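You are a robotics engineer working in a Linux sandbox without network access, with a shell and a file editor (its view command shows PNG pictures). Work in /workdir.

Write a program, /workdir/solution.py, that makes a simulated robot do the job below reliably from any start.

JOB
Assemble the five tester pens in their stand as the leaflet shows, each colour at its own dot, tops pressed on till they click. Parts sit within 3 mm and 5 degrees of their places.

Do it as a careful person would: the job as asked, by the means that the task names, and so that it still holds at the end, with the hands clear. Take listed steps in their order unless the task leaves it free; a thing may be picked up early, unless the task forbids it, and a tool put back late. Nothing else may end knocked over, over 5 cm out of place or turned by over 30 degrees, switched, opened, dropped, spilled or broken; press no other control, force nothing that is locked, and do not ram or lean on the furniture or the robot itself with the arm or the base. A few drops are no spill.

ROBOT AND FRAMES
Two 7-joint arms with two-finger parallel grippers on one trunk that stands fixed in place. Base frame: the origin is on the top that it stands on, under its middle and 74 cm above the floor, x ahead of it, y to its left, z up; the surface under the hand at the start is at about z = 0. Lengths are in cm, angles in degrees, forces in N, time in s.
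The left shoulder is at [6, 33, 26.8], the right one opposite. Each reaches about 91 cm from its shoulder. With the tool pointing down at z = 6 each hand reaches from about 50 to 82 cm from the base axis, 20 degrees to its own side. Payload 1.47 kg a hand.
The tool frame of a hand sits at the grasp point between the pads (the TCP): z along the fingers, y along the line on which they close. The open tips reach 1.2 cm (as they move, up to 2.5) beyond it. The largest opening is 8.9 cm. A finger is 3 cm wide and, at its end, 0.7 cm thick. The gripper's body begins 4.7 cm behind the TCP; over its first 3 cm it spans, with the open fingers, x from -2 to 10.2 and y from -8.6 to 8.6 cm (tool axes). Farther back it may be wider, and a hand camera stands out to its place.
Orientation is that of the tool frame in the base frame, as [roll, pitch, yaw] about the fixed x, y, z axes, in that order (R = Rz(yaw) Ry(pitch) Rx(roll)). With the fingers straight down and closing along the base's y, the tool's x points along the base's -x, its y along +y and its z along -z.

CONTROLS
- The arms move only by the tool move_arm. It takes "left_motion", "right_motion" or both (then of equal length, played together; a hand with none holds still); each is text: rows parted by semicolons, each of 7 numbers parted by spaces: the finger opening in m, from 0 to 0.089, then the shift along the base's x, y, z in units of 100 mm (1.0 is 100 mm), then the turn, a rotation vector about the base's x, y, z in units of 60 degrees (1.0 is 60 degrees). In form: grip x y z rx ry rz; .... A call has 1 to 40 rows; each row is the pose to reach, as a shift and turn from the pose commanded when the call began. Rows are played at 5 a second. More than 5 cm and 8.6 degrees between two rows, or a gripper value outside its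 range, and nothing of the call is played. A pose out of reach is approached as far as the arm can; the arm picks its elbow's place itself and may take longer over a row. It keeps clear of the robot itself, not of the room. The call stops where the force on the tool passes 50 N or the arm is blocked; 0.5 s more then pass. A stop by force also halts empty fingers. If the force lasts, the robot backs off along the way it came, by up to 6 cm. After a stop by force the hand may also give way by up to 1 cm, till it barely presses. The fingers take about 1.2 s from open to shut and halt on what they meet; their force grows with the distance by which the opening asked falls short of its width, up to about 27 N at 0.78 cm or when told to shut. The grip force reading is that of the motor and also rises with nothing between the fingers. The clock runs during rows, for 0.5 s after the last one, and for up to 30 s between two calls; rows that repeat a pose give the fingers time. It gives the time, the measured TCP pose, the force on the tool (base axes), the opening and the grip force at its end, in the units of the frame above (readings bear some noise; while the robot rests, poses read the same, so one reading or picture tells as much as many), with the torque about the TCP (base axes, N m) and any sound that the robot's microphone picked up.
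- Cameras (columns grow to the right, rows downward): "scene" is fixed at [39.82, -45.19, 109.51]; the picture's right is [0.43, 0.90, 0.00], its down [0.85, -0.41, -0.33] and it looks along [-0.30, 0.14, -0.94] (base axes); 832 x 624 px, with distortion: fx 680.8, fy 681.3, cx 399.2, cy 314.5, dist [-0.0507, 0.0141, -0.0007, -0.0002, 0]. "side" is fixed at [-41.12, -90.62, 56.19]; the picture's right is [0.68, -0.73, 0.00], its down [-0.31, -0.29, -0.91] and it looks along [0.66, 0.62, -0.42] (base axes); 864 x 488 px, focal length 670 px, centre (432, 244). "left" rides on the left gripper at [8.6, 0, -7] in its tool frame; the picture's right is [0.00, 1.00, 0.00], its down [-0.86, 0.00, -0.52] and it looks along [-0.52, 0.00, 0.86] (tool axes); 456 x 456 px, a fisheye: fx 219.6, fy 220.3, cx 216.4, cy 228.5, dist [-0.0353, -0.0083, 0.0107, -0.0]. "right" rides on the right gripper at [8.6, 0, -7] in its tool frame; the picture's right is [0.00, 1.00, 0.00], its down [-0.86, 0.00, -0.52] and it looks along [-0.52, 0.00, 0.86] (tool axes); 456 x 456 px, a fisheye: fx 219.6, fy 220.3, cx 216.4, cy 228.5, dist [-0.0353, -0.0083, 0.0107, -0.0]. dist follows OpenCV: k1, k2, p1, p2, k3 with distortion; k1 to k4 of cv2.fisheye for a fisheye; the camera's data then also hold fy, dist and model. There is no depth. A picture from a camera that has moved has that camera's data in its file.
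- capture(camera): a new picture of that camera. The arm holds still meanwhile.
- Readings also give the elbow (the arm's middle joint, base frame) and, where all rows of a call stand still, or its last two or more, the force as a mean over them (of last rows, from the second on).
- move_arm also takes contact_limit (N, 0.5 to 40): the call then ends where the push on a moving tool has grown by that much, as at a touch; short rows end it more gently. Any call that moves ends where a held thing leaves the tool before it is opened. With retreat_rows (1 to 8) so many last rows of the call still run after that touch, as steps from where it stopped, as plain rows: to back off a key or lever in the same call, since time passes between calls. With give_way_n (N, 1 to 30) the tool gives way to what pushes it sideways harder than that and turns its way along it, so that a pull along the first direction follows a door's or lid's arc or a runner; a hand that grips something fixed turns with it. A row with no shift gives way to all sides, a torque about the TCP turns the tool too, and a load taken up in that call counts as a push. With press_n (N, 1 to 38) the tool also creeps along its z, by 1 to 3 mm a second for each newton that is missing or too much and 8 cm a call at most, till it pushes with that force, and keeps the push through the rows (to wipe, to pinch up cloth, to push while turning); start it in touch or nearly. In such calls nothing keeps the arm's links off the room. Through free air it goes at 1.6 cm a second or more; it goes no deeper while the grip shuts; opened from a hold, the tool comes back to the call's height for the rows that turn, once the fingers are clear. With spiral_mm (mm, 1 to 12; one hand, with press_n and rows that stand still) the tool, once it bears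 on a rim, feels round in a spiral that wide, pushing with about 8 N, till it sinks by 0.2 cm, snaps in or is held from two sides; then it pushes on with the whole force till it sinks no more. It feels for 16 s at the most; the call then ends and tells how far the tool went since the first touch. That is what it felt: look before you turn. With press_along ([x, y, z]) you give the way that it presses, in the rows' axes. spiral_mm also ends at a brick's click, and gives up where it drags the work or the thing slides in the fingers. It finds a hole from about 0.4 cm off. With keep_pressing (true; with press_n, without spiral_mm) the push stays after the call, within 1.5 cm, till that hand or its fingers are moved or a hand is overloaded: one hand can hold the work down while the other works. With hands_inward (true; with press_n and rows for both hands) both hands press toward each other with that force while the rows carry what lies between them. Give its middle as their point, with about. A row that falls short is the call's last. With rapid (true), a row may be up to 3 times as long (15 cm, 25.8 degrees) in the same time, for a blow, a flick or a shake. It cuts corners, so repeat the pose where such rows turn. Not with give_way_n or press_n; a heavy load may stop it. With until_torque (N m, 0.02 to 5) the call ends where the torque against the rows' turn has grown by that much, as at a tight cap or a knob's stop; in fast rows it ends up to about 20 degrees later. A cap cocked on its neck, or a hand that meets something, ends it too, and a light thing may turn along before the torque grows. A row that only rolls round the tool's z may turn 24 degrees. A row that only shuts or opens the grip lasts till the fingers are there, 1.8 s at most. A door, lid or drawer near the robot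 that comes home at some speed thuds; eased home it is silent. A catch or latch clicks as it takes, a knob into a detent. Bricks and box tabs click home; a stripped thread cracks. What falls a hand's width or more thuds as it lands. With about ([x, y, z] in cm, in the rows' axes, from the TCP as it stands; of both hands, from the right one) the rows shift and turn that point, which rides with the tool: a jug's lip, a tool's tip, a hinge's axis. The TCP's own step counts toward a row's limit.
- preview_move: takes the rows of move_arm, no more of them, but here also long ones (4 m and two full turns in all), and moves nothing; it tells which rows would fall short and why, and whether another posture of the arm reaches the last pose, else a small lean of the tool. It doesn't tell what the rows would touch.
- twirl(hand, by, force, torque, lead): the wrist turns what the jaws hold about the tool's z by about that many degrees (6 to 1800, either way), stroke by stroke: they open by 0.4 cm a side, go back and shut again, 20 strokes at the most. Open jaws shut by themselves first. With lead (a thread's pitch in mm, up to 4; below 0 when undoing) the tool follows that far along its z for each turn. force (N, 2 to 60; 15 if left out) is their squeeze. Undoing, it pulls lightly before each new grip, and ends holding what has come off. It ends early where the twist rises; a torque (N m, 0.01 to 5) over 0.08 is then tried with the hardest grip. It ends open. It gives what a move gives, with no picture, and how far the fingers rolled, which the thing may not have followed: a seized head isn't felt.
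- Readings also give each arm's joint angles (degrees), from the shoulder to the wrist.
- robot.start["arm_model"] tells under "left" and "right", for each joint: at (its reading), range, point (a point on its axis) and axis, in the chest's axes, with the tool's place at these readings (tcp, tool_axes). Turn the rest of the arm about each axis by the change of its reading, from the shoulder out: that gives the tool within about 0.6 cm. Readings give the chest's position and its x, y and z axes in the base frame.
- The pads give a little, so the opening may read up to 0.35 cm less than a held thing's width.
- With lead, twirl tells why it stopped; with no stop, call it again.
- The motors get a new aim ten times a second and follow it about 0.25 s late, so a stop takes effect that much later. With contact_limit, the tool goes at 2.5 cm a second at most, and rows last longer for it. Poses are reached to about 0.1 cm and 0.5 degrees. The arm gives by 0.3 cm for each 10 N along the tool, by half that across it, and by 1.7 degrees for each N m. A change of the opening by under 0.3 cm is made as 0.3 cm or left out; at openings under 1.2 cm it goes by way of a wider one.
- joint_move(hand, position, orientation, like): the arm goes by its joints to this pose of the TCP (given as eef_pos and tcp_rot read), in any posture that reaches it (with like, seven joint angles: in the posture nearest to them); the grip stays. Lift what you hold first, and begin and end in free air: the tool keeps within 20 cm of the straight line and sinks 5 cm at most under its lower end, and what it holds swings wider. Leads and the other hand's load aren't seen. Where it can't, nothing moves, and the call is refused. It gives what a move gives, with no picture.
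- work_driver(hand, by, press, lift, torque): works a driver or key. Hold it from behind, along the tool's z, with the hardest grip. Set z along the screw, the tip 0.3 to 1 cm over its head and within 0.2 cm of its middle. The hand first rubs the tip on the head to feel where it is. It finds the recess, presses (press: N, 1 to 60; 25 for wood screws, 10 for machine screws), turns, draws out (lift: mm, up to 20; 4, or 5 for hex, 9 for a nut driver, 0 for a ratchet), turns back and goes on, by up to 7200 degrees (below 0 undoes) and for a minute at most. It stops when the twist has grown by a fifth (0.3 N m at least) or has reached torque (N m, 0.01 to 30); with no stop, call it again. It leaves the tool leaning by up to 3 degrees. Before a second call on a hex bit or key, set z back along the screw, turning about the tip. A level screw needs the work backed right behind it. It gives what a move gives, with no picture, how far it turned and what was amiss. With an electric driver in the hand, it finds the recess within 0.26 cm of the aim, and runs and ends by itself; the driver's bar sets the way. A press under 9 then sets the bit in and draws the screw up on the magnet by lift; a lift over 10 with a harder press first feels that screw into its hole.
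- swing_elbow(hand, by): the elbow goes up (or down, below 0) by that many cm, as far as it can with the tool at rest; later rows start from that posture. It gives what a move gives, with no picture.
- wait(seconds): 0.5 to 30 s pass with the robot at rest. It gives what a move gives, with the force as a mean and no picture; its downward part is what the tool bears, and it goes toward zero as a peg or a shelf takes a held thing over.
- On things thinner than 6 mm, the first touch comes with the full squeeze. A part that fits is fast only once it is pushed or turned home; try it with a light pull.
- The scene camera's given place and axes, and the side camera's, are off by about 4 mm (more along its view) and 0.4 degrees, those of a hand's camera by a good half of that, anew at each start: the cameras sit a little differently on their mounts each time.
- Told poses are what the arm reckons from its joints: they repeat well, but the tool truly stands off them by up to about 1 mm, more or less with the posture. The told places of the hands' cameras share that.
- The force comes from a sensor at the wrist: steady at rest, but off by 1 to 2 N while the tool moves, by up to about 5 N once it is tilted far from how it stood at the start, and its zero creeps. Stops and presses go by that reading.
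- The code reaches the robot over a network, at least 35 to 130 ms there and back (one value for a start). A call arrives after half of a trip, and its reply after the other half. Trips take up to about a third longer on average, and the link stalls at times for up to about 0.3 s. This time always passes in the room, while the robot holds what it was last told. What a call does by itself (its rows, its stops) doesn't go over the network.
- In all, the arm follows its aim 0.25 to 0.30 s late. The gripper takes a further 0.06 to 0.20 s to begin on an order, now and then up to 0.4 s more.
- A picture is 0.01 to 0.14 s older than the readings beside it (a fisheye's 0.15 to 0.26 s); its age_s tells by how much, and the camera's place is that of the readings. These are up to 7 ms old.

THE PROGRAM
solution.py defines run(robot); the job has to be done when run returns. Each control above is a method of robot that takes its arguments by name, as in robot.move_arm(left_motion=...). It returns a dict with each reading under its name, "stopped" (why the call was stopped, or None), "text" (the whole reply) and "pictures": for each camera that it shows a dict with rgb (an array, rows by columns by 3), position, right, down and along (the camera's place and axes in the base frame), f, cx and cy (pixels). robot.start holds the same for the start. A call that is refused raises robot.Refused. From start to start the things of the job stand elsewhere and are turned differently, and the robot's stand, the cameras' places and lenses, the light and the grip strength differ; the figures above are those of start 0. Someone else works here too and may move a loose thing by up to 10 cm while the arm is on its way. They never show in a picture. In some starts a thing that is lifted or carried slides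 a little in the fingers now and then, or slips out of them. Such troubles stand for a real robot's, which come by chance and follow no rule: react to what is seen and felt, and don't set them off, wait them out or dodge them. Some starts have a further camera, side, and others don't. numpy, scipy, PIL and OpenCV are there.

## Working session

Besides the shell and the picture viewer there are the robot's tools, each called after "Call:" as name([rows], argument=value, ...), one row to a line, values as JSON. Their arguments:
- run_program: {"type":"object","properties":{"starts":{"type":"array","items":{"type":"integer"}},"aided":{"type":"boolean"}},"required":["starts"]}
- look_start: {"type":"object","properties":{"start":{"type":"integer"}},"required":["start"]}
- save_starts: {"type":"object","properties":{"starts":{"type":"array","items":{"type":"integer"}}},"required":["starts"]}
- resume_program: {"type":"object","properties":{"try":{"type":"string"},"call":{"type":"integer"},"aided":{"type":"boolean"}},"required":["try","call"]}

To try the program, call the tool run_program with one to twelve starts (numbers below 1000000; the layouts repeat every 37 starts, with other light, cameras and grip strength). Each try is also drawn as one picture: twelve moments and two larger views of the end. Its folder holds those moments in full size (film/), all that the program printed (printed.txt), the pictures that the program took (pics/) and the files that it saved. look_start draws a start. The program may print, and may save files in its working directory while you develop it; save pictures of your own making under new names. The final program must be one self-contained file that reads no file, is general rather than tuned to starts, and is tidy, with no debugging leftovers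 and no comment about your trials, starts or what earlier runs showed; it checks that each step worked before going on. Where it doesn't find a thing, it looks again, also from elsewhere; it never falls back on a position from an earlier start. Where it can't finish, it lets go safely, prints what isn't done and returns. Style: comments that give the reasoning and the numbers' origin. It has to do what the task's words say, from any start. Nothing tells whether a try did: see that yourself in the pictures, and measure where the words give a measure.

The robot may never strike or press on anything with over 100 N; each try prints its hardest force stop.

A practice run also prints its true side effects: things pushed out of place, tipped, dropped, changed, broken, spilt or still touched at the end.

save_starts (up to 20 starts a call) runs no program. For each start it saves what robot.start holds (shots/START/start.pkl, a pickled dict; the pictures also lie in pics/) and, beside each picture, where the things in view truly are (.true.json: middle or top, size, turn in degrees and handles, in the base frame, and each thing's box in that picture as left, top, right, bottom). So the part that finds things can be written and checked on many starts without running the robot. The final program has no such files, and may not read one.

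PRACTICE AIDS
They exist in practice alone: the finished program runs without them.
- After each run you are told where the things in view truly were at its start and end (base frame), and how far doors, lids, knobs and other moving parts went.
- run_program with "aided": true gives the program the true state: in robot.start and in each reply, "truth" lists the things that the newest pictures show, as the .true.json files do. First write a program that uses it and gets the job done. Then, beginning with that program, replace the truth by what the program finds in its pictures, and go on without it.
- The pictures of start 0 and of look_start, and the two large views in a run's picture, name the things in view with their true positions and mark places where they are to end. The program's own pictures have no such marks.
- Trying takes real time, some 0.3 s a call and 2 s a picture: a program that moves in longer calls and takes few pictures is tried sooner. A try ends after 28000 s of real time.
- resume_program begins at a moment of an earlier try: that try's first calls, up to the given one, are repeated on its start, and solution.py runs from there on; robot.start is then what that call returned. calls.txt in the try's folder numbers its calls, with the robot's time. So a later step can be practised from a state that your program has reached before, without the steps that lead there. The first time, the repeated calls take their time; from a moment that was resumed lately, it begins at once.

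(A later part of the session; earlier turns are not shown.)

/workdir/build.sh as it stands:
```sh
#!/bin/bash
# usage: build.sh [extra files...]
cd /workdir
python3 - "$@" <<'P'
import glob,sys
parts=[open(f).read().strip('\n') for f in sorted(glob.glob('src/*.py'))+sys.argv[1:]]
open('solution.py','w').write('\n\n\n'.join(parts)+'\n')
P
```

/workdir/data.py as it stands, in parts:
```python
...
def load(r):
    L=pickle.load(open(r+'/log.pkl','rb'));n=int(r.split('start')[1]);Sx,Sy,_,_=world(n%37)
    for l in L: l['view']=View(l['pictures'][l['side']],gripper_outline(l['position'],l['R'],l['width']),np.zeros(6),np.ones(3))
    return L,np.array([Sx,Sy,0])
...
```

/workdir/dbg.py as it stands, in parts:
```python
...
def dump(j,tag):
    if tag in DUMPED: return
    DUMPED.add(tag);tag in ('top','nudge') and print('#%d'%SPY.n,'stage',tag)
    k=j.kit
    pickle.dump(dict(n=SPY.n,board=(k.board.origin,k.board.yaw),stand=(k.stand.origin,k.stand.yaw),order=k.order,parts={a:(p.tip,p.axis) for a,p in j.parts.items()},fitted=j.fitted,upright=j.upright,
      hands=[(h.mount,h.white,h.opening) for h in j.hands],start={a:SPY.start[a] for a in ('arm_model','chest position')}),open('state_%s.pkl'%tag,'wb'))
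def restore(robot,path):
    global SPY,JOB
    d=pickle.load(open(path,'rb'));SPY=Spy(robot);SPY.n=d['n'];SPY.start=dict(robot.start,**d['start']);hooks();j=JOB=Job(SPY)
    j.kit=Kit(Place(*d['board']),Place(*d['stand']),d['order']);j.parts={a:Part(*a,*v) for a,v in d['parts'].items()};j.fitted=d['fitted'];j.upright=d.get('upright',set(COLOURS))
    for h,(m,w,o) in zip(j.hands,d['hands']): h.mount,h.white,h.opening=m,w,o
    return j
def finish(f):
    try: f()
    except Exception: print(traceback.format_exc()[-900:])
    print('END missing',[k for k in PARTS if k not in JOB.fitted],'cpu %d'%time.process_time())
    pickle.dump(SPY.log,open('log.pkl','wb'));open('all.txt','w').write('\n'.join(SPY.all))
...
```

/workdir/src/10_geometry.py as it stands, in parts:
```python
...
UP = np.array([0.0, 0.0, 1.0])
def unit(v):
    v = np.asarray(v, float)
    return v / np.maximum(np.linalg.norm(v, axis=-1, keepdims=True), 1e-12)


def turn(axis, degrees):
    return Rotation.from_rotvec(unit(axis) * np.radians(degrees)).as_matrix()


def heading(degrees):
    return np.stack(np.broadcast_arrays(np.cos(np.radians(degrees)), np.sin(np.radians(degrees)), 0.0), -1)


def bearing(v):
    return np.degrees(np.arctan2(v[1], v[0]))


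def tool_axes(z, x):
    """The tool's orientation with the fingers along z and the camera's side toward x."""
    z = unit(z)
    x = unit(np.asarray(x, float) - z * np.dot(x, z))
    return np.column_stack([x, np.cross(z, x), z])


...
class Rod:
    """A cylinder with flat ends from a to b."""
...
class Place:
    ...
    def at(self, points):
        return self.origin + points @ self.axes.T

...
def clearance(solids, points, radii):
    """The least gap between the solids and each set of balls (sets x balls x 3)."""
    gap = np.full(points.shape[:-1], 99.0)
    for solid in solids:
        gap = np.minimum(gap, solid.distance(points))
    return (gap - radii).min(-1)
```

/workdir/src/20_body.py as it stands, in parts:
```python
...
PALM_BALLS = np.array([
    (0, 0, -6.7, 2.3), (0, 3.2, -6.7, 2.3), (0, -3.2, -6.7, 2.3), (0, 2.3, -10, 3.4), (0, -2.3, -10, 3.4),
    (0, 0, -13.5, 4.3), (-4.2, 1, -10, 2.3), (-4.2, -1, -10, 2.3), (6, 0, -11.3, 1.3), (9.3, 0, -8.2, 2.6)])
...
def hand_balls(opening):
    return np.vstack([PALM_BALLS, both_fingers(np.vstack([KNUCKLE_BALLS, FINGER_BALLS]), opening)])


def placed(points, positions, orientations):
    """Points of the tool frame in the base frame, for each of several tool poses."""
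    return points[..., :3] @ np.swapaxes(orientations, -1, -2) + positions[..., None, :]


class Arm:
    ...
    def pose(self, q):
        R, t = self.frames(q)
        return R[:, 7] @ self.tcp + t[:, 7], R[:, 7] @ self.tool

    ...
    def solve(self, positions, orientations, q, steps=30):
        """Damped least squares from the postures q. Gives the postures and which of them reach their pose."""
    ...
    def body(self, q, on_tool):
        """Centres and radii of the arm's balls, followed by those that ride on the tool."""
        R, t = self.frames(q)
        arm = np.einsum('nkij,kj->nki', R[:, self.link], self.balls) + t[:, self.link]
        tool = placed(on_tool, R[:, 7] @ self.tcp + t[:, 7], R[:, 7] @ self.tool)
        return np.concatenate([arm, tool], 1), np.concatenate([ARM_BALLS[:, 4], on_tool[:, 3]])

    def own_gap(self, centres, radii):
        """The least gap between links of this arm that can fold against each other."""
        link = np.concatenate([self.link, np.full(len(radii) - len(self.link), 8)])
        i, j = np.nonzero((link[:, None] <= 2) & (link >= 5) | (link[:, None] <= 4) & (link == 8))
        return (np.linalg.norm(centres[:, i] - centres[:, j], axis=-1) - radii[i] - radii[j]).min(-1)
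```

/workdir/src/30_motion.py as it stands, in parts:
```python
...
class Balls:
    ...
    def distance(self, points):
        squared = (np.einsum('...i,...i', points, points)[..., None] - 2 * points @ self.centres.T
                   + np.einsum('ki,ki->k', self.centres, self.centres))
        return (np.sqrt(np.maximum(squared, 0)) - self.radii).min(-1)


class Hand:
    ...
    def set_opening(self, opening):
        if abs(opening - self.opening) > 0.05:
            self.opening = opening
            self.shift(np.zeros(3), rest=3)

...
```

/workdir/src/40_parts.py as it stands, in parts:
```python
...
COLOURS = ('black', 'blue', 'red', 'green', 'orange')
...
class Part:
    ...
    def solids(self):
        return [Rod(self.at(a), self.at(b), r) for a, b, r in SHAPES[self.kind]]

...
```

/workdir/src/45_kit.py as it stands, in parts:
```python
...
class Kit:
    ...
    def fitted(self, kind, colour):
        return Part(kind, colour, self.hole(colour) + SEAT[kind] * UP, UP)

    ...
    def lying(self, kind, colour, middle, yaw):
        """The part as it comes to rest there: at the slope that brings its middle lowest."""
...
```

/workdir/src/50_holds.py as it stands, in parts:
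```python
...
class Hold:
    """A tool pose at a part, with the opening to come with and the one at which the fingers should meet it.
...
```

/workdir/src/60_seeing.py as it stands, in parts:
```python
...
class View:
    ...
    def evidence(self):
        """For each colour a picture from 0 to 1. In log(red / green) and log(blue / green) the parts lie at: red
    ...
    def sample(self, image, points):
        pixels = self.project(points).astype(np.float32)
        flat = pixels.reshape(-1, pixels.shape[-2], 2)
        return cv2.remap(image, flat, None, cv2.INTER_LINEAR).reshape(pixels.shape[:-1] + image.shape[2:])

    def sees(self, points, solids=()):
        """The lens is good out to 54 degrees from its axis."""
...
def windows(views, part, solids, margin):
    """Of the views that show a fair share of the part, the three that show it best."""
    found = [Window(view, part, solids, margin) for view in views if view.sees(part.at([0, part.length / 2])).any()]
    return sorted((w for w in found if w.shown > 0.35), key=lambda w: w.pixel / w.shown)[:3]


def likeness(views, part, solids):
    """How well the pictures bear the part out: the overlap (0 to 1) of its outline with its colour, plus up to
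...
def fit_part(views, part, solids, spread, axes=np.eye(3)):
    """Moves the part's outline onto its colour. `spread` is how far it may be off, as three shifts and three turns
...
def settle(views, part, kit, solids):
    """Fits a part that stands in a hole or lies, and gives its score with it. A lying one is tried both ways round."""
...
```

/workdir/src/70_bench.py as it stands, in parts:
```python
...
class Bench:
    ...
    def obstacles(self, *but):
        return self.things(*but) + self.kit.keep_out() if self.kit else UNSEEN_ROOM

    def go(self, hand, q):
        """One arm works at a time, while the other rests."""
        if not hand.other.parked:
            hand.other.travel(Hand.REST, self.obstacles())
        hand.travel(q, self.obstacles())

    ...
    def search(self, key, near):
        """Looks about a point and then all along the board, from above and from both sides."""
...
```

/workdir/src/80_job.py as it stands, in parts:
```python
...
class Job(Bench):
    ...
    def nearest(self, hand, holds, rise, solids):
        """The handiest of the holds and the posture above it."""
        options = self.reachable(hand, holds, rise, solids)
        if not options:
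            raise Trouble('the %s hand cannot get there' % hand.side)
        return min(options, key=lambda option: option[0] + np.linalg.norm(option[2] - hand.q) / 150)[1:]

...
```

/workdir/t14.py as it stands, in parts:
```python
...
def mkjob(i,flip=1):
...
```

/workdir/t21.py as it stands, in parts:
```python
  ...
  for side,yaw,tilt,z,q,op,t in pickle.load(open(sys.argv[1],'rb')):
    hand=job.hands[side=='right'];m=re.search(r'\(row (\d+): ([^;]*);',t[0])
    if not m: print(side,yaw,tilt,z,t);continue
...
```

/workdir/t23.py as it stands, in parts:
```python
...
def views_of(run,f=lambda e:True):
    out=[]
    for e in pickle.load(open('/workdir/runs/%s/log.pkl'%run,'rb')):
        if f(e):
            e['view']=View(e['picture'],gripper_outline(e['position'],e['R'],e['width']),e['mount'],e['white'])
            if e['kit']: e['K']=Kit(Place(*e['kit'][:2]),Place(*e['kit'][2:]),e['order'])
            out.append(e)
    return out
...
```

```bash
cd /workdir && cat > t24.py <<'E'
from t14 import *
import re
job=mkjob(12);rows=[]
foot=Rod([6,-33,-20],[6,-33,20],0)
def rep(tag,p,R,op):
    o=[]
    for name,b in (('palm',PALM_BALLS[:8]),('cam',PALM_BALLS[8:]),('fing',hand_balls(op)[10:]),('open',hand_balls(8.9)[10:])):
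        P=placed(b,np.array(p),R);g=foot.distance(P)-b[:,3];k=g.argmin();o.append('%s %.1f z%.0f'%(name,g[k],P[k,2]))
    print(tag,*o)
for f,y in (('runs/036_start79/prev.pkl',-25),('runs/031_start49/prev.pkl',-33)):
  for side,yaw,tilt,z,q,op,t in pickle.load(open(f,'rb')):
    m=re.search(r'\(row (\d+): ([^;]*);',t[0])
    if not m or 'meet' not in m[2] or tilt==0 and y==-33: continue
    x=28-.5*(int(m[1])-1)+.5
    if x<23 and (tilt or z<5): rep('%3d %3d %2d %4.1f x %.1f'%(y,yaw,tilt,z,x),[x,y,z],turn([0,1,0],tilt)@tool_axes(-UP,heading(yaw)),op)
for h,p,q in ((1,[19.19,-29.35,5.3],[-19.7,-1.3,-0.1,161.5,-157.2,-35.0,-155.2]),(0,[18.98,-29.17,5.41],[52.4,61.8,46.0,64.4,-37.3,78.3,29.6]),(0,[17.5,-27.12,12.33],[60,35,25,87,-16,62,-136.])):
    rep('stop',p,job.hands[h].arm.pose(np.array(q))[1][0],2.05)
E
python3 t24.py
```

```text
-25   0  0  3.3 x 15.5 palm 6.5 z13 cam 16.1 z15 fing 8.6 z8 open 8.1 z9
-25   0 20  3.3 x 13.5 palm 7.6 z14 cam 17.5 z12 fing 7.9 z2 open 6.3 z3
-25   0 20  7.0 x 12.5 palm 6.9 z18 cam 16.6 z16 fing 7.1 z11 open 5.4 z7
-25 120 20  3.3 x 16.0 palm 9.3 z11 cam 15.5 z13 fing 7.9 z9 open 5.0 z11
-25 120 20  7.0 x 16.5 palm 9.7 z14 cam 15.8 z16 fing 8.3 z13 open 5.4 z15
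-25 150  0  3.3 x 17.5 palm 8.6 z13 cam 10.5 z12 fing 8.4 z8 open 6.0 z9
-25 150 20  3.3 x 15.5 palm 9.2 z10 cam 10.9 z14 fing 8.0 z8 open 6.1 z10
-25 150 20  7.0 x 14.5 palm 8.4 z14 cam 10.6 z17 fing 7.1 z12 open 5.1 z14
-25 180  0  3.3 x 16.0 palm 8.1 z13 cam 5.4 z12 fing 9.1 z8 open 8.6 z9
-25 180 20  3.3 x 14.0 palm 9.1 z10 cam 5.7 z14 fing 8.3 z2 open 6.7 z3
-25 180 20  7.0 x 12.5 palm 7.7 z13 cam 5.4 z18 fing 7.1 z11 open 5.4 z7
-25 210  0  3.3 x 22.0 palm 13.6 z17 cam 6.0 z12 fing 16.1 z2 open 16.6 z3
-25 210 20  3.3 x 18.5 palm 14.5 z13 cam 5.8 z14 fing 12.6 z2 open 13.5 z2
-25 210 20  7.0 x 18.0 palm 14.1 z17 cam 5.4 z17 fing 12.1 z5 open 13.0 z6
-25 240  0  3.3 x 19.5 palm 11.3 z13 cam 6.3 z12 fing 12.6 z8 open 12.2 z3
-25 240 20  3.3 x 16.5 palm 11.7 z11 cam 6.3 z13 fing 10.6 z2 open 10.5 z4
-25 240 20  7.0 x 16.5 palm 11.7 z14 cam 6.3 z16 fing 10.6 z6 open 10.5 z8
-25 270  0  3.3 x 16.0 palm 7.7 z13 cam 7.5 z12 fing 8.1 z8 open 6.8 z9
-25 270 20  3.3 x 14.0 palm 8.5 z11 cam 8.3 z11 fing 8.0 z9 open 6.9 z11
-25 270 20  7.0 x 12.0 palm 7.3 z14 cam 6.3 z15 fing 7.1 z13 open 6.3 z8
-25 300  0  3.3 x 18.0 palm 8.7 z13 cam 14.0 z15 fing 8.1 z8 open 4.7 z9
-25 300 20  3.3 x 16.0 palm 9.3 z11 cam 14.6 z9 fing 7.9 z9 open 5.0 z11
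-25 300 20  7.0 x 14.5 palm 8.1 z14 cam 13.1 z13 fing 6.7 z13 open 3.9 z15
-25 330  0  3.3 x 17.5 palm 8.6 z13 cam 16.1 z15 fing 8.4 z8 open 6.0 z9
-25 330 20  3.3 x 15.5 palm 9.2 z10 cam 17.6 z8 fing 8.0 z8 open 6.1 z10
-25 330 20  7.0 x 14.5 palm 8.4 z14 cam 16.6 z12 fing 7.1 z12 open 5.1 z14
-33   0 20  3.5 x 16.0 palm 7.2 z14 cam 18.2 z12 fing 7.8 z2 open 9.4 z3
-33   0 20 11.5 x 15.5 palm 7.0 z22 cam 17.7 z20 fing 7.3 z10 open 9.0 z11
-33  45 20  3.5 x 16.5 palm 8.4 z14 cam 17.5 z13 fing 7.6 z2 open 6.2 z4
-33  45 20 11.5 x 16.0 palm 8.1 z19 cam 17.1 z21 fing 7.1 z10 open 5.7 z12
-33  90 20  3.5 x 18.5 palm 9.5 z11 cam 15.3 z11 fing 8.2 z9 open 5.2 z12
-33  90 20 11.5 x 16.5 palm 7.5 z19 cam 13.6 z19 fing 6.2 z17 open 3.2 z20
-33 135 20  3.5 x 16.5 palm 8.6 z11 cam 7.1 z13 fing 7.6 z2 open 6.2 z4
-33 135 20 11.5 x 16.0 palm 8.1 z19 cam 6.8 z21 fing 7.1 z10 open 5.7 z12
-33 180 20  3.5 x 20.5 palm 14.5 z10 cam 6.0 z14 fing 12.2 z2 open 13.5 z3
-33 180 20 11.5 x 20.0 palm 14.0 z18 cam 5.8 z22 fing 11.7 z10 open 13.1 z11
-33 225 20  3.5 x 16.5 palm 8.6 z11 cam 7.1 z13 fing 7.6 z2 open 6.2 z4
-33 225 20 11.5 x 16.0 palm 8.1 z19 cam 6.8 z21 fing 7.1 z10 open 5.7 z12
-33 270 20  3.5 x 18.5 palm 9.5 z11 cam 15.3 z11 fing 8.2 z9 open 5.2 z12
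-33 270 20 11.5 x 16.5 palm 7.5 z19 cam 13.6 z19 fing 6.2 z17 open 3.2 z20
-33 315 20  3.5 x 16.5 palm 8.4 z14 cam 17.5 z13 fing 7.6 z2 open 6.2 z4
-33 315 20 11.5 x 16.0 palm 8.1 z19 cam 17.1 z21 fing 7.1 z10 open 5.7 z12
stop palm 8.9 z12 cam 16.4 z14 fing 7.9 z9 open 5.1 z11
stop palm 8.3 z15 cam 15.3 z15 fing 7.5 z10 open 4.4 z11
stop palm 7.6 z22 cam 10.7 z21 fing 7.0 z17 open 4.2 z18
```

```bash
cd /workdir && cat > exp.py <<'E'
import re
def run(robot):
    j=restore(robot,'/workdir/runs/024_start49/state_nudge.pkl')
    def T(r): return [l for l in r['text'].split('\n') if not l.startswith(('left_','right_','chest','time','head'))]
    def f():
        hand=j.hands[1];out=[]
        for yaw in (0,30,60,90):
            R0=tool_axes(-UP,heading(yaw))
            hold,q=j.nearest(hand,[Hold(None,np.array([28,-33,16.]),turn([0,1,0],30)@R0,0,0,0)],5,j.obstacles())
            j.go(hand,q)
            for op in (0,4.3):
              hand.set_opening(op)
              for tilt in (20,30,40,55):
                z=3.5
                R=turn([0,1,0],tilt)@R0;tw=Rotation.from_matrix(R@hand.R.T).as_rotvec(degrees=True)
                xs=np.append(24,np.arange(19.5,10,-.25))
                rows='; '.join(' '.join('%.4f'%v for v in [hand.opening/100,*((np.array([x,-33,z])-hand.position)/10),*(tw/60)]) for x in xs)
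                t=T(robot.preview_move(right_motion=rows));m=re.search(r'\(row (\d+): ([^;]*); short by (\S+)',t[0])
                if m:
                    x=xs[int(m[1])-1]+float(m[3]);q=hand.q
                    for xx in np.linspace(28,x,6): q,ok=hand.arm.solve(np.array([[xx,-33,z]]),R[None],q)
                    c,r=hand.arm.body(q,np.zeros((1,4)))
                    print(yaw,op,tilt,'x %.2f'%x,m[2][8:26],'arm %.1f'%hand.arm.own_gap(c,r)[0])
                else: print(yaw,op,tilt,t)
    finish(f)
E
./build.sh dbg.py exp.py
```

```text
(no output)
```

Call:
resume_program(try="024_start49", call=482)

```text
start 49: the program ran to its end; ended at 789 s after 46 calls; force stops 0; side effects: none; picture: runs/037_start49/film.png
truly, at the start (base frame, cm): black pen barrel middle [26.9, 12.4, 2.7], turned -90.0 degrees; bare black refill middle [30.5, -31.3, 6.6], turned -90.0 degrees; blue pen barrel middle [26.9, 25.0, 2.7], turned -90.0 degrees; bare blue refill middle [30.5, -43.8, 6.6], turned -90.0 degrees; red pen barrel middle [26.9, 16.6, 2.7], turned -90.0 degrees; bare red refill middle [30.5, -35.4, 6.6], turned -90.0 degrees; green pen barrel middle [26.9, 8.2, 2.7], turned -90.0 degrees; bare green refill middle [30.5, -27.1, 6.6], turned -90.0 degrees; orange pen barrel middle [26.9, 20.8, 2.7], turned -90.0 degrees; bare orange refill middle [30.5, -39.6, 6.6], turned -90.0 degrees; black pen top middle [25.7, -33.8, 1.5], turned -29.0 degrees; blue pen top middle [27.1, -41.7, 1.5], turned 133.0 degrees; red pen top middle [27.6, -44.1, 1.5], turned 146.0 degrees; green pen top middle [22.6, -27.1, 3.5], turned -90.0 degrees; orange pen top middle [19.4, -31.9, 1.5], turned -36.0 degrees; sign post middle [14.8, -81.7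, 7.0], turned -90.0 degrees
truly, at the end (base frame, cm): black pen barrel middle [26.6, -1.0, 7.4], turned -87.0 degrees; blue pen barrel middle [26.6, -5.2, 7.4], turned -99.0 degrees; red pen barrel middle [26.4, -9.6, 7.4], turned -112.0 degrees; bare red refill middle [24.5, -13.0, 6.2], turned -46.0 degrees; green pen barrel middle [26.6, -13.7, 7.4], turned -115.0 degrees; bare green refill middle [26.6, -13.7, 6.9], turned -58.0 degrees; orange pen barrel middle [26.6, -17.9, 7.4], turned -135.0 degrees; bare orange refill middle [26.6, -17.9, 6.9], turned -33.0 degrees; black pen top middle [26.6, -1.0, 14.3], turned 41.0 degrees; blue pen top middle [27.1, -41.7, 1.5], turned 133.0 degrees; red pen top middle [27.6, -44.1, 1.5], turned 146.0 degrees; green pen top middle [26.6, -13.7, 14.3], turned -76.0 degrees; orange pen top middle [26.6, -17.9, 14.3], turned 152.0 degrees; pen parts board middle [26.8, -9.5, 2.6], turned -90.0 degrees; tester pen leaflet middle [50.7, -21.4, 13.3], turned -90.0 degrees; pen tester stand middle [25.8, -9.5, 3.4], turned -90.0 degrees
0 0 20 x 16.15 would meet the rob arm 2.9
0 0 30 x 16.30 would meet the rob arm 4.6
0 0 40 x 16.65 would meet the rob arm 5.2
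0 0 55 x 17.30 would meet the rob arm 5.8
0 4.3 20 x 15.75 would meet the rob arm 2.9
0 4.3 30 x 15.90 would meet the rob arm 4.3
0 4.3 40 x 16.15 would meet the rob arm 4.7
0 4.3 55 x 16.80 would meet the rob arm 5.3
30 0 20 x 16.15 would meet the rob arm 2.7
30 0 30 x 16.30 would meet the rob arm 4.4
30 0 40 x 16.65 would meet the rob arm 5.2
30 0 55 x 17.25 would meet the rob arm 5.8
30 4.3 20 x 17.15 would meet the rob arm 2.8
30 4.3 30 x 17.40 would meet the rob arm 5.1
30 4.3 40 x 17.80 would meet the rob arm 6.3
30 4.3 55 x 17.75 would meet the rob arm 6.3
60 0 20 x 17.25 would meet the rob arm 2.6
60 0 30 x 16.30 would meet the rob arm 4.3
60 0 40 x 16.50 would meet the rob arm 5.0
60 0 55 x 16.90 would meet the rob arm 5.4
60 4.3 20 x 18.00 would meet the rob arm 2.8
60 4.3 30 x 18.25 would meet the rob arm 5.4
60 4.3 40 x 18.40 would meet the rob arm 6.9
60 4.3 55 x 18.15 would meet the rob arm 6.7
90 0 20 x 17.90 would meet the rob arm 2.6
90 0 30 x 16.75 would meet the rob arm 4.4
90 0 40 x 16.30 would meet the rob arm 4.8
90 0 55 x 16.55 would meet the rob arm 5.1
90 4.3 20 x 18.50 would meet the rob arm 3.0
90 4.3 30 x 18.30 would meet the rob arm 5.2
90 4.3 40 x 18.25 would meet the rob arm 6.8
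90 4.3 55 x 18.00 would meet the rob arm 6.5
END missing [('top', 'blue'), ('top', 'red')] cpu 0
```

```bash
cd /workdir && cat > t25.py <<'E'
from t23 import *
import os
for run in sys.argv[1:]:
    E=views_of(run,lambda e:e['tag']=='approach')
    for e in E:
        if 'parts' not in e: continue
        parts={k:Part(*k,*v) for k,v in e['parts'].items()};K=e['K']
        tip=e['position']+2.5*e['R'][:,2]-8*UP
        key=min(parts,key=lambda k:clearance(parts[k].solids(),tip[None],0))
        p=parts[key];solids=K.solids[2:]+[s for k,o in parts.items() if k!=key for s in o.solids()]
        l=likeness([e['view']],p,solids)
        if l is None: print(run,e['n'],key,'unseen');continue
        sc,f=settle([e['view']],p,K,solids);t=e['truth'].get(p.name)
        err=np.array(t['centre'])-f.centre if t else np.zeros(3)
        if sc<.62 or np.abs(err).max()>.25: print(run,e['n'],key,'up' if p.upright else 'ly','%.2f %.2f'%(l,sc),err,'moved',f.centre-p.centre)
    print(run,len(E))
E
python3 t25.py 026_start102 026_start79 026_start81 026_start91 025_start54 025_start65 024_start49 024_start75 2>&1 | cut -c1-150
```

```text
026_start102 339 ('refill', 'green') up 0.51 0.56 [0.02 0.1  0.03] moved [-0.04 -0.03  0.  ]
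026_start102 377 ('refill', 'orange') up 0.36 0.35 [ 0.02 -0.03  0.03] moved [0.01 0.02 0.  ]
026_start102 14
026_start79 367 ('refill', 'orange') up 0.36 0.37 [0.03 0.06 0.02] moved [-0.03 -0.    0.  ]
026_start79 20
026_start81 290 ('refill', 'red') up 0.52 0.53 [0.02 0.07 0.05] moved [-0.02  0.01  0.  ]
026_start81 315 ('refill', 'green') up 0.52 0.55 [0.05 0.02 0.05] moved [-0.04 -0.01  0.  ]
026_start81 358 ('refill', 'orange') up 0.38 0.39 [ 0.01 -0.04  0.05] moved [0.01 0.04 0.  ]
026_start81 15
026_start91 297 ('refill', 'red') up 0.46 0.46 [ 0.02  0.07 -0.  ] moved [-0.03  0.    0.  ]
026_start91 300 ('refill', 'red') up 0.33 0.33 [-0.06  4.3  -0.  ] moved [-0.01  0.02  0.  ]
026_start91 327 ('refill', 'green') up 0.40 0.40 [ 0.08  0.   -0.  ] moved [-0.03 -0.01  0.  ]
026_start91 377 ('refill', 'orange') up 0.23 0.23 [ 0.06 -0.05 -0.  ] moved [0.01 0.01 0.  ]
026_start91 19
Traceback (most recent call last):
  File "/workdir/t25.py", line 4, in <module>
    E=views_of(run,lambda e:e['tag']=='approach')
  File "/workdir/t23.py", line 4, in views_of
    for e in pickle.load(open('/workdir/runs/%s/log.pkl'%run,'rb')):
                         ~~~~^^^^^^^^^^^^^^^^^^^^^^^^^^^^^^^^^^^^^
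FileNotFoundError: [Errno 2] No such file or directory: '/workdir/runs/025_start54/log.pkl'
```

```bash
cd /workdir && ls runs/*/log.pkl | tr '\n' ' '; cat > t26.py <<'E'
from t23 import *
res=[]
for run in sys.argv[1:]:
  try: E=views_of(run,lambda e:e.get('kit') and e.get('truth') and e['tag'] in('approach','look_at','<listcomp>'))
  except Exception as x: print(run,x);continue
  for e in E:
    K=e['K'];v=e['view']
    if not e['mount'].any(): continue
    for c in COLOURS:
        t=e['truth'].get(c+' top')
        if not t or t['tilt']<60 or t['centre'][2]>7: continue
        d=np.linalg.norm(np.array(t['centre'])-v.place)
        if d>30 or not v.sees(np.array([t['centre']])).all(): continue
        solids=K.solids[2:]+[s for k,o in e['parts'].items() if k!=('top',c) for s in Part(*k,*o).solids()]
        r=[]
        for a in (90,270):
            fit=K.lying('top',c,np.array(t['centre']),t['yaw']+a)
            if likeness([v],fit,solids) is None: break
            for _ in range(2):
                fit=fit_part([v],fit,solids,(1,1,0,0,0,20));fit=K.lying('top',c,fit.centre,bearing(fit.axis))
            w=windows([v],fit,solids,.5)
            r.append((np.linalg.norm((fit.centre-t['centre'])[:2]),likeness([v],fit,solids) or 0,w[0].shown if w else 0))
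        if len(r)==2:
            r.sort();res.append((run,e['n'],e['tag'],c,d,abs(unit(fit.centre-v.place)@fit.axis),r[0][2],r[0][0],r[1][0],r[0][1],r[1][1]))
pickle.dump(res,open('dir.pkl','wb'))
for c in COLOURS:
    a=np.array([r[4:] for r in res if r[3]==c])
    if len(a): print(c,len(a),'err',np.percentile(a[:,3],[50,90,100]),'score',np.percentile(a[:,5],[0,10,50]),'margin',np.percentile(a[:,5]-a[:,6],[0,5,20,50]))
for r in res:
    if r[-2]-r[-1]<.05 or r[-2]<.55 or r[7]>.3: print(*r[:4],np.array(r[4:]))
E
python3 t26.py $(ls runs/02[2-6]*/log.pkl | cut -d/ -f2) 2>&1 | cut -c1-150 | head -70
```

```text
runs/004_start1/log.pkl runs/005_start1/log.pkl runs/007_start1/log.pkl runs/012_start1/log.pkl runs/013_start1/log.pkl runs/014_start1/log.pkl runs/015_start1/log.pkl runs/017_start12/log.pkl runs/018_start12/log.pkl runs/019_start12/log.pkl runs/020_start0/log.pkl runs/020_start13/log.pkl runs/020_start24/log.pkl runs/020_start28/log.pkl runs/020_start33/log.pkl runs/020_start7/log.pkl runs/022_start37/log.pkl runs/022_start44/log.pkl runs/022_start51/log.pkl runs/022_start52/log.pkl runs/022_start54/log.pkl runs/022_start56/log.pkl runs/022_start57/log.pkl runs/022_start62/log.pkl runs/022_start65/log.pkl runs/022_start67/log.pkl runs/022_start69/log.pkl runs/022_start70/log.pkl runs/023_start38/log.pkl runs/024_start49/log.pkl runs/024_start54/log.pkl runs/024_start65/log.pkl runs/024_start75/log.pkl runs/026_start102/log.pkl runs/026_start79/log.pkl runs/026_start81/log.pkl runs/026_start91/log.pkl runs/027_start49/log.pkl runs/028_start49/log.pkl runs/029_start49/log.pkl runs/030_start49/log.pkl runs/031_start49/log.pkl runs/032_start102/log.pkl runs/033_start102/log.pkl runs/034_start102/log.pkl runs/035_start49/log.pkl runs/037_start49/log.pkl 023_start38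 'order'
024_start49 'order'
024_start54 'order'
024_start65 'order'
024_start75 'order'
black 18 err [0.09 0.13 0.16] score [0.51 0.72 0.85] margin [-0.26  0.09  0.19  0.25]
blue 78 err [0.1  0.16 0.66] score [0.39 0.73 0.88] margin [-0.15 -0.06  0.12  0.18]
red 49 err [0.1  0.15 0.25] score [0.   0.75 0.92] margin [-0.49 -0.3   0.11  0.19]
green 43 err [0.11 0.19 0.51] score [0.32 0.6  0.83] margin [-0.21 -0.08  0.07  0.12]
orange 61 err [0.1  0.16 0.34] score [0.46 0.64 0.74] margin [-0.1   0.04  0.09  0.13]
026_start102 276 approach blue [29.2   0.57  0.65  0.66  1.28  0.39  0.48]
026_start102 276 approach green [28.78  0.56  0.68  0.2   0.3   0.57  0.61]
026_start102 380 look_at green [28.95  0.03  0.79  0.19  0.22  0.65  0.74]
026_start102 414 approach green [22.06  0.64  0.64  0.23  0.58  0.53  0.31]
026_start102 443 approach green [22.1   0.65  0.75  0.51  0.72  0.32  0.37]
026_start102 473 approach green [18.15  0.32  0.8   0.17  0.2   0.59  0.67]
026_start79 28 look_at blue [28.    0.51  0.69  0.16  0.78  0.63  0.78]
026_start79 367 approach red [28.74  0.36  0.55  0.25  0.27  0.71  0.91]
026_start79 370 look_at blue [26.94  0.05  0.81  0.16  0.16  0.49  0.61]
026_start79 373 look_at green [29.39  0.49  0.94  0.15  0.42  0.83  0.8 ]
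026_start79 398 look_at red [25.16  0.4   0.38  0.    0.    0.    0.05]
026_start79 430 approach black [19.45  0.47  0.66  0.06  0.26  0.51  0.77]
026_start79 430 approach red [20.42  0.11  0.51  0.    0.04  0.48  0.84]
026_start79 430 approach green [25.71  0.68  0.56  0.29  0.37  0.56  0.78]
026_start79 474 approach blue [20.7   0.38  0.7   0.09  0.21  0.49  0.55]
026_start79 474 approach red [18.73  0.06  0.45  0.    0.09  0.38  0.87]
026_start79 531 approach red [18.58  0.04  0.48  0.    0.07  0.42  0.84]
026_start81 32 look_at blue [24.93  0.22  0.99  0.14  0.84  0.76  0.76]
026_start81 354 look_at blue [28.11  0.34  0.96  0.17  0.81  0.7   0.76]
026_start81 361 look_at orange [28.27  0.29  0.74  0.34  0.89  0.58  0.54]
026_start81 367 look_at blue [28.04  0.34  0.95  0.16  0.88  0.75  0.77]
026_start81 392 look_at blue [24.94  0.23  0.96  0.16  0.73  0.79  0.75]
026_start81 399 approach orange [23.28  0.33  0.74  0.29  0.32  0.75  0.85]
026_start91 35 look_at orange [28.44  0.36  1.    0.11  0.73  0.64  0.62]
026_start91 257 approach orange [29.22  0.1   0.99  0.06  0.28  0.55  0.46]
026_start91 297 approach orange [29.03  0.01  1.    0.04  0.09  0.46  0.39]
026_start91 383 look_at green [28.92  0.34  0.91  0.15  0.88  0.73  0.7 ]
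026_start91 410 look_at orange [28.11  0.35  1.    0.08  0.76  0.64  0.6 ]
026_start91 444 approach orange [28.41  0.57  0.95  0.1   0.84  0.64  0.64]
```

```bash
cd /workdir && cat > t27.py <<'E'
from t23 import *
res=collections.defaultdict(list)
for run in sys.argv[1:]:
  for e in views_of(run,lambda e:e['tag']=='confirm'):
    K=e['K'];v=e['view'];key=e['cur']
    solids=K.solids[2:]+[s for k,o in e['parts'].items() if k[1]!=key[1] for s in Part(*k,*o).solids()]
    p=K.fitted(*key)
    if key[0]=='barrel':
        pts=p.at(np.linspace(4.6,9.5,11));vis=v.sees(pts,solids)
        print(key[1][:3],np.where(vis,v.sample(v.evidence[key[1]],pts[None])[0],np.nan).round(1),'%.2f'%(likeness([v],p,solids) or -1)) if run==sys.argv[1] or run==sys.argv[2] else 0
    res[key[0]].append([likeness([v],p.placed(p.tip+dz*UP,UP),solids) or -1 for dz in (0,.5,1.2,2.4)])
for k,a in res.items(): print(k);print(np.array(a).T)
E
python3 t27.py 026_start102 026_start79 026_start81 026_start91 2>&1 | cut -c1-170; python3 - <<'E'
import pickle
print([(e['n'],e['cur']) for e in pickle.load(open('/workdir/runs/026_start91/log.pkl','rb')) if e['tag']=='confirm'])
E
```

```text
bla [1.  1.  0.4 0.  0.  0.  0.  0.  0.  0.  0. ] 0.74
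blu [1. 1. 0. 0. 0. 0. 0. 0. 0. 0. 0.] 0.73
red [1. 1. 0. 0. 0. 0. 0. 0. 0. 0. 0.] 0.73
gre [1. 1. 0. 0. 0. 0. 0. 0. 0. 0. 0.] 0.84
ora [1. 1. 0. 0. 0. 0. 0. 0. 0. 0. 0.] 0.77
bla [1. 1. 0. 0. 0. 0. 0. 0. 0. 0. 0.] 0.60
blu [1. 1. 0. 0. 0. 0. 0. 0. 0. 0. 0.] 0.71
red [1.  0.7 0.  0.  0.  0.  0.  0.  0.  0.  0. ] 0.64
gre [1. 1. 0. 0. 0. 0. 0. 0. 0. 0. 0.] 0.65
ora [1. 1. 0. 0. 0. 0. 0. 0. 0. 0. 0.] 0.72
barrel
[[0.74 0.73 0.73 0.84 0.77 0.6  0.71 0.64 0.65 0.72 0.6  0.8  0.75 0.66 0.62 0.55 0.77 0.7  0.82 0.65]
 [0.63 0.46 0.47 0.52 0.48 0.42 0.45 0.4  0.42 0.46 0.48 0.51 0.47 0.41 0.44 0.51 0.51 0.45 0.53 0.47]
 [0.44 0.32 0.33 0.36 0.34 0.32 0.32 0.28 0.3  0.31 0.37 0.36 0.34 0.29 0.3  0.39 0.37 0.33 0.36 0.31]
 [0.33 0.24 0.25 0.28 0.24 0.25 0.24 0.22 0.24 0.23 0.29 0.27 0.27 0.22 0.19 0.3  0.29 0.27 0.26 0.2 ]]
refill
[[ 0.27  0.01  0.    0.    0.    0.    0.03  0.06  0.05  0.01  0.01  0.    0.01  0.    0.    0.05  0.02  0.01  0.01  0.  ]
 [ 0.29  0.01  0.    0.    0.    0.    0.03  0.06  0.05  0.01  0.01  0.    0.    0.    0.    0.05  0.02  0.01  0.01  0.  ]
 [ 0.31  0.    0.   -1.   -1.    0.    0.02  0.05  0.05  0.    0.    0.    0.   -1.   -1.    0.05  0.01  0.    0.01  0.  ]
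 [ 0.36  0.    0.    0.    0.    0.    0.02  0.03  0.03  0.02  0.    0.    0.    0.    0.    0.03  0.    0.    0.    0.  ]]
top
[[0.82 0.79 0.75 0.86 0.65 0.85 0.66 0.97 0.65]
 [0.67 0.74 0.63 0.71 0.63 0.66 0.59 0.76 0.59]
 [0.33 0.41 0.35 0.37 0.43 0.36 0.38 0.35 0.37]
 [0.07 0.06 0.08 0.08 0.1  0.04 0.09 0.1  0.06]]
[(82, ('barrel', 'black')), (106, ('barrel', 'blue')), (130, ('barrel', 'red')), (153, ('barrel', 'green')), (177, ('barrel', 'orange')), (272, ('refill', 'black')), (293, ('refill', 'blue')), (323, ('refill', 'red')), (348, ('refill', 'green')), (401, ('refill', 'orange')), (438, ('top', 'black')), (471, ('top', 'red')), (537, ('top', 'orange')), (595, ('top', 'blue'))]
```

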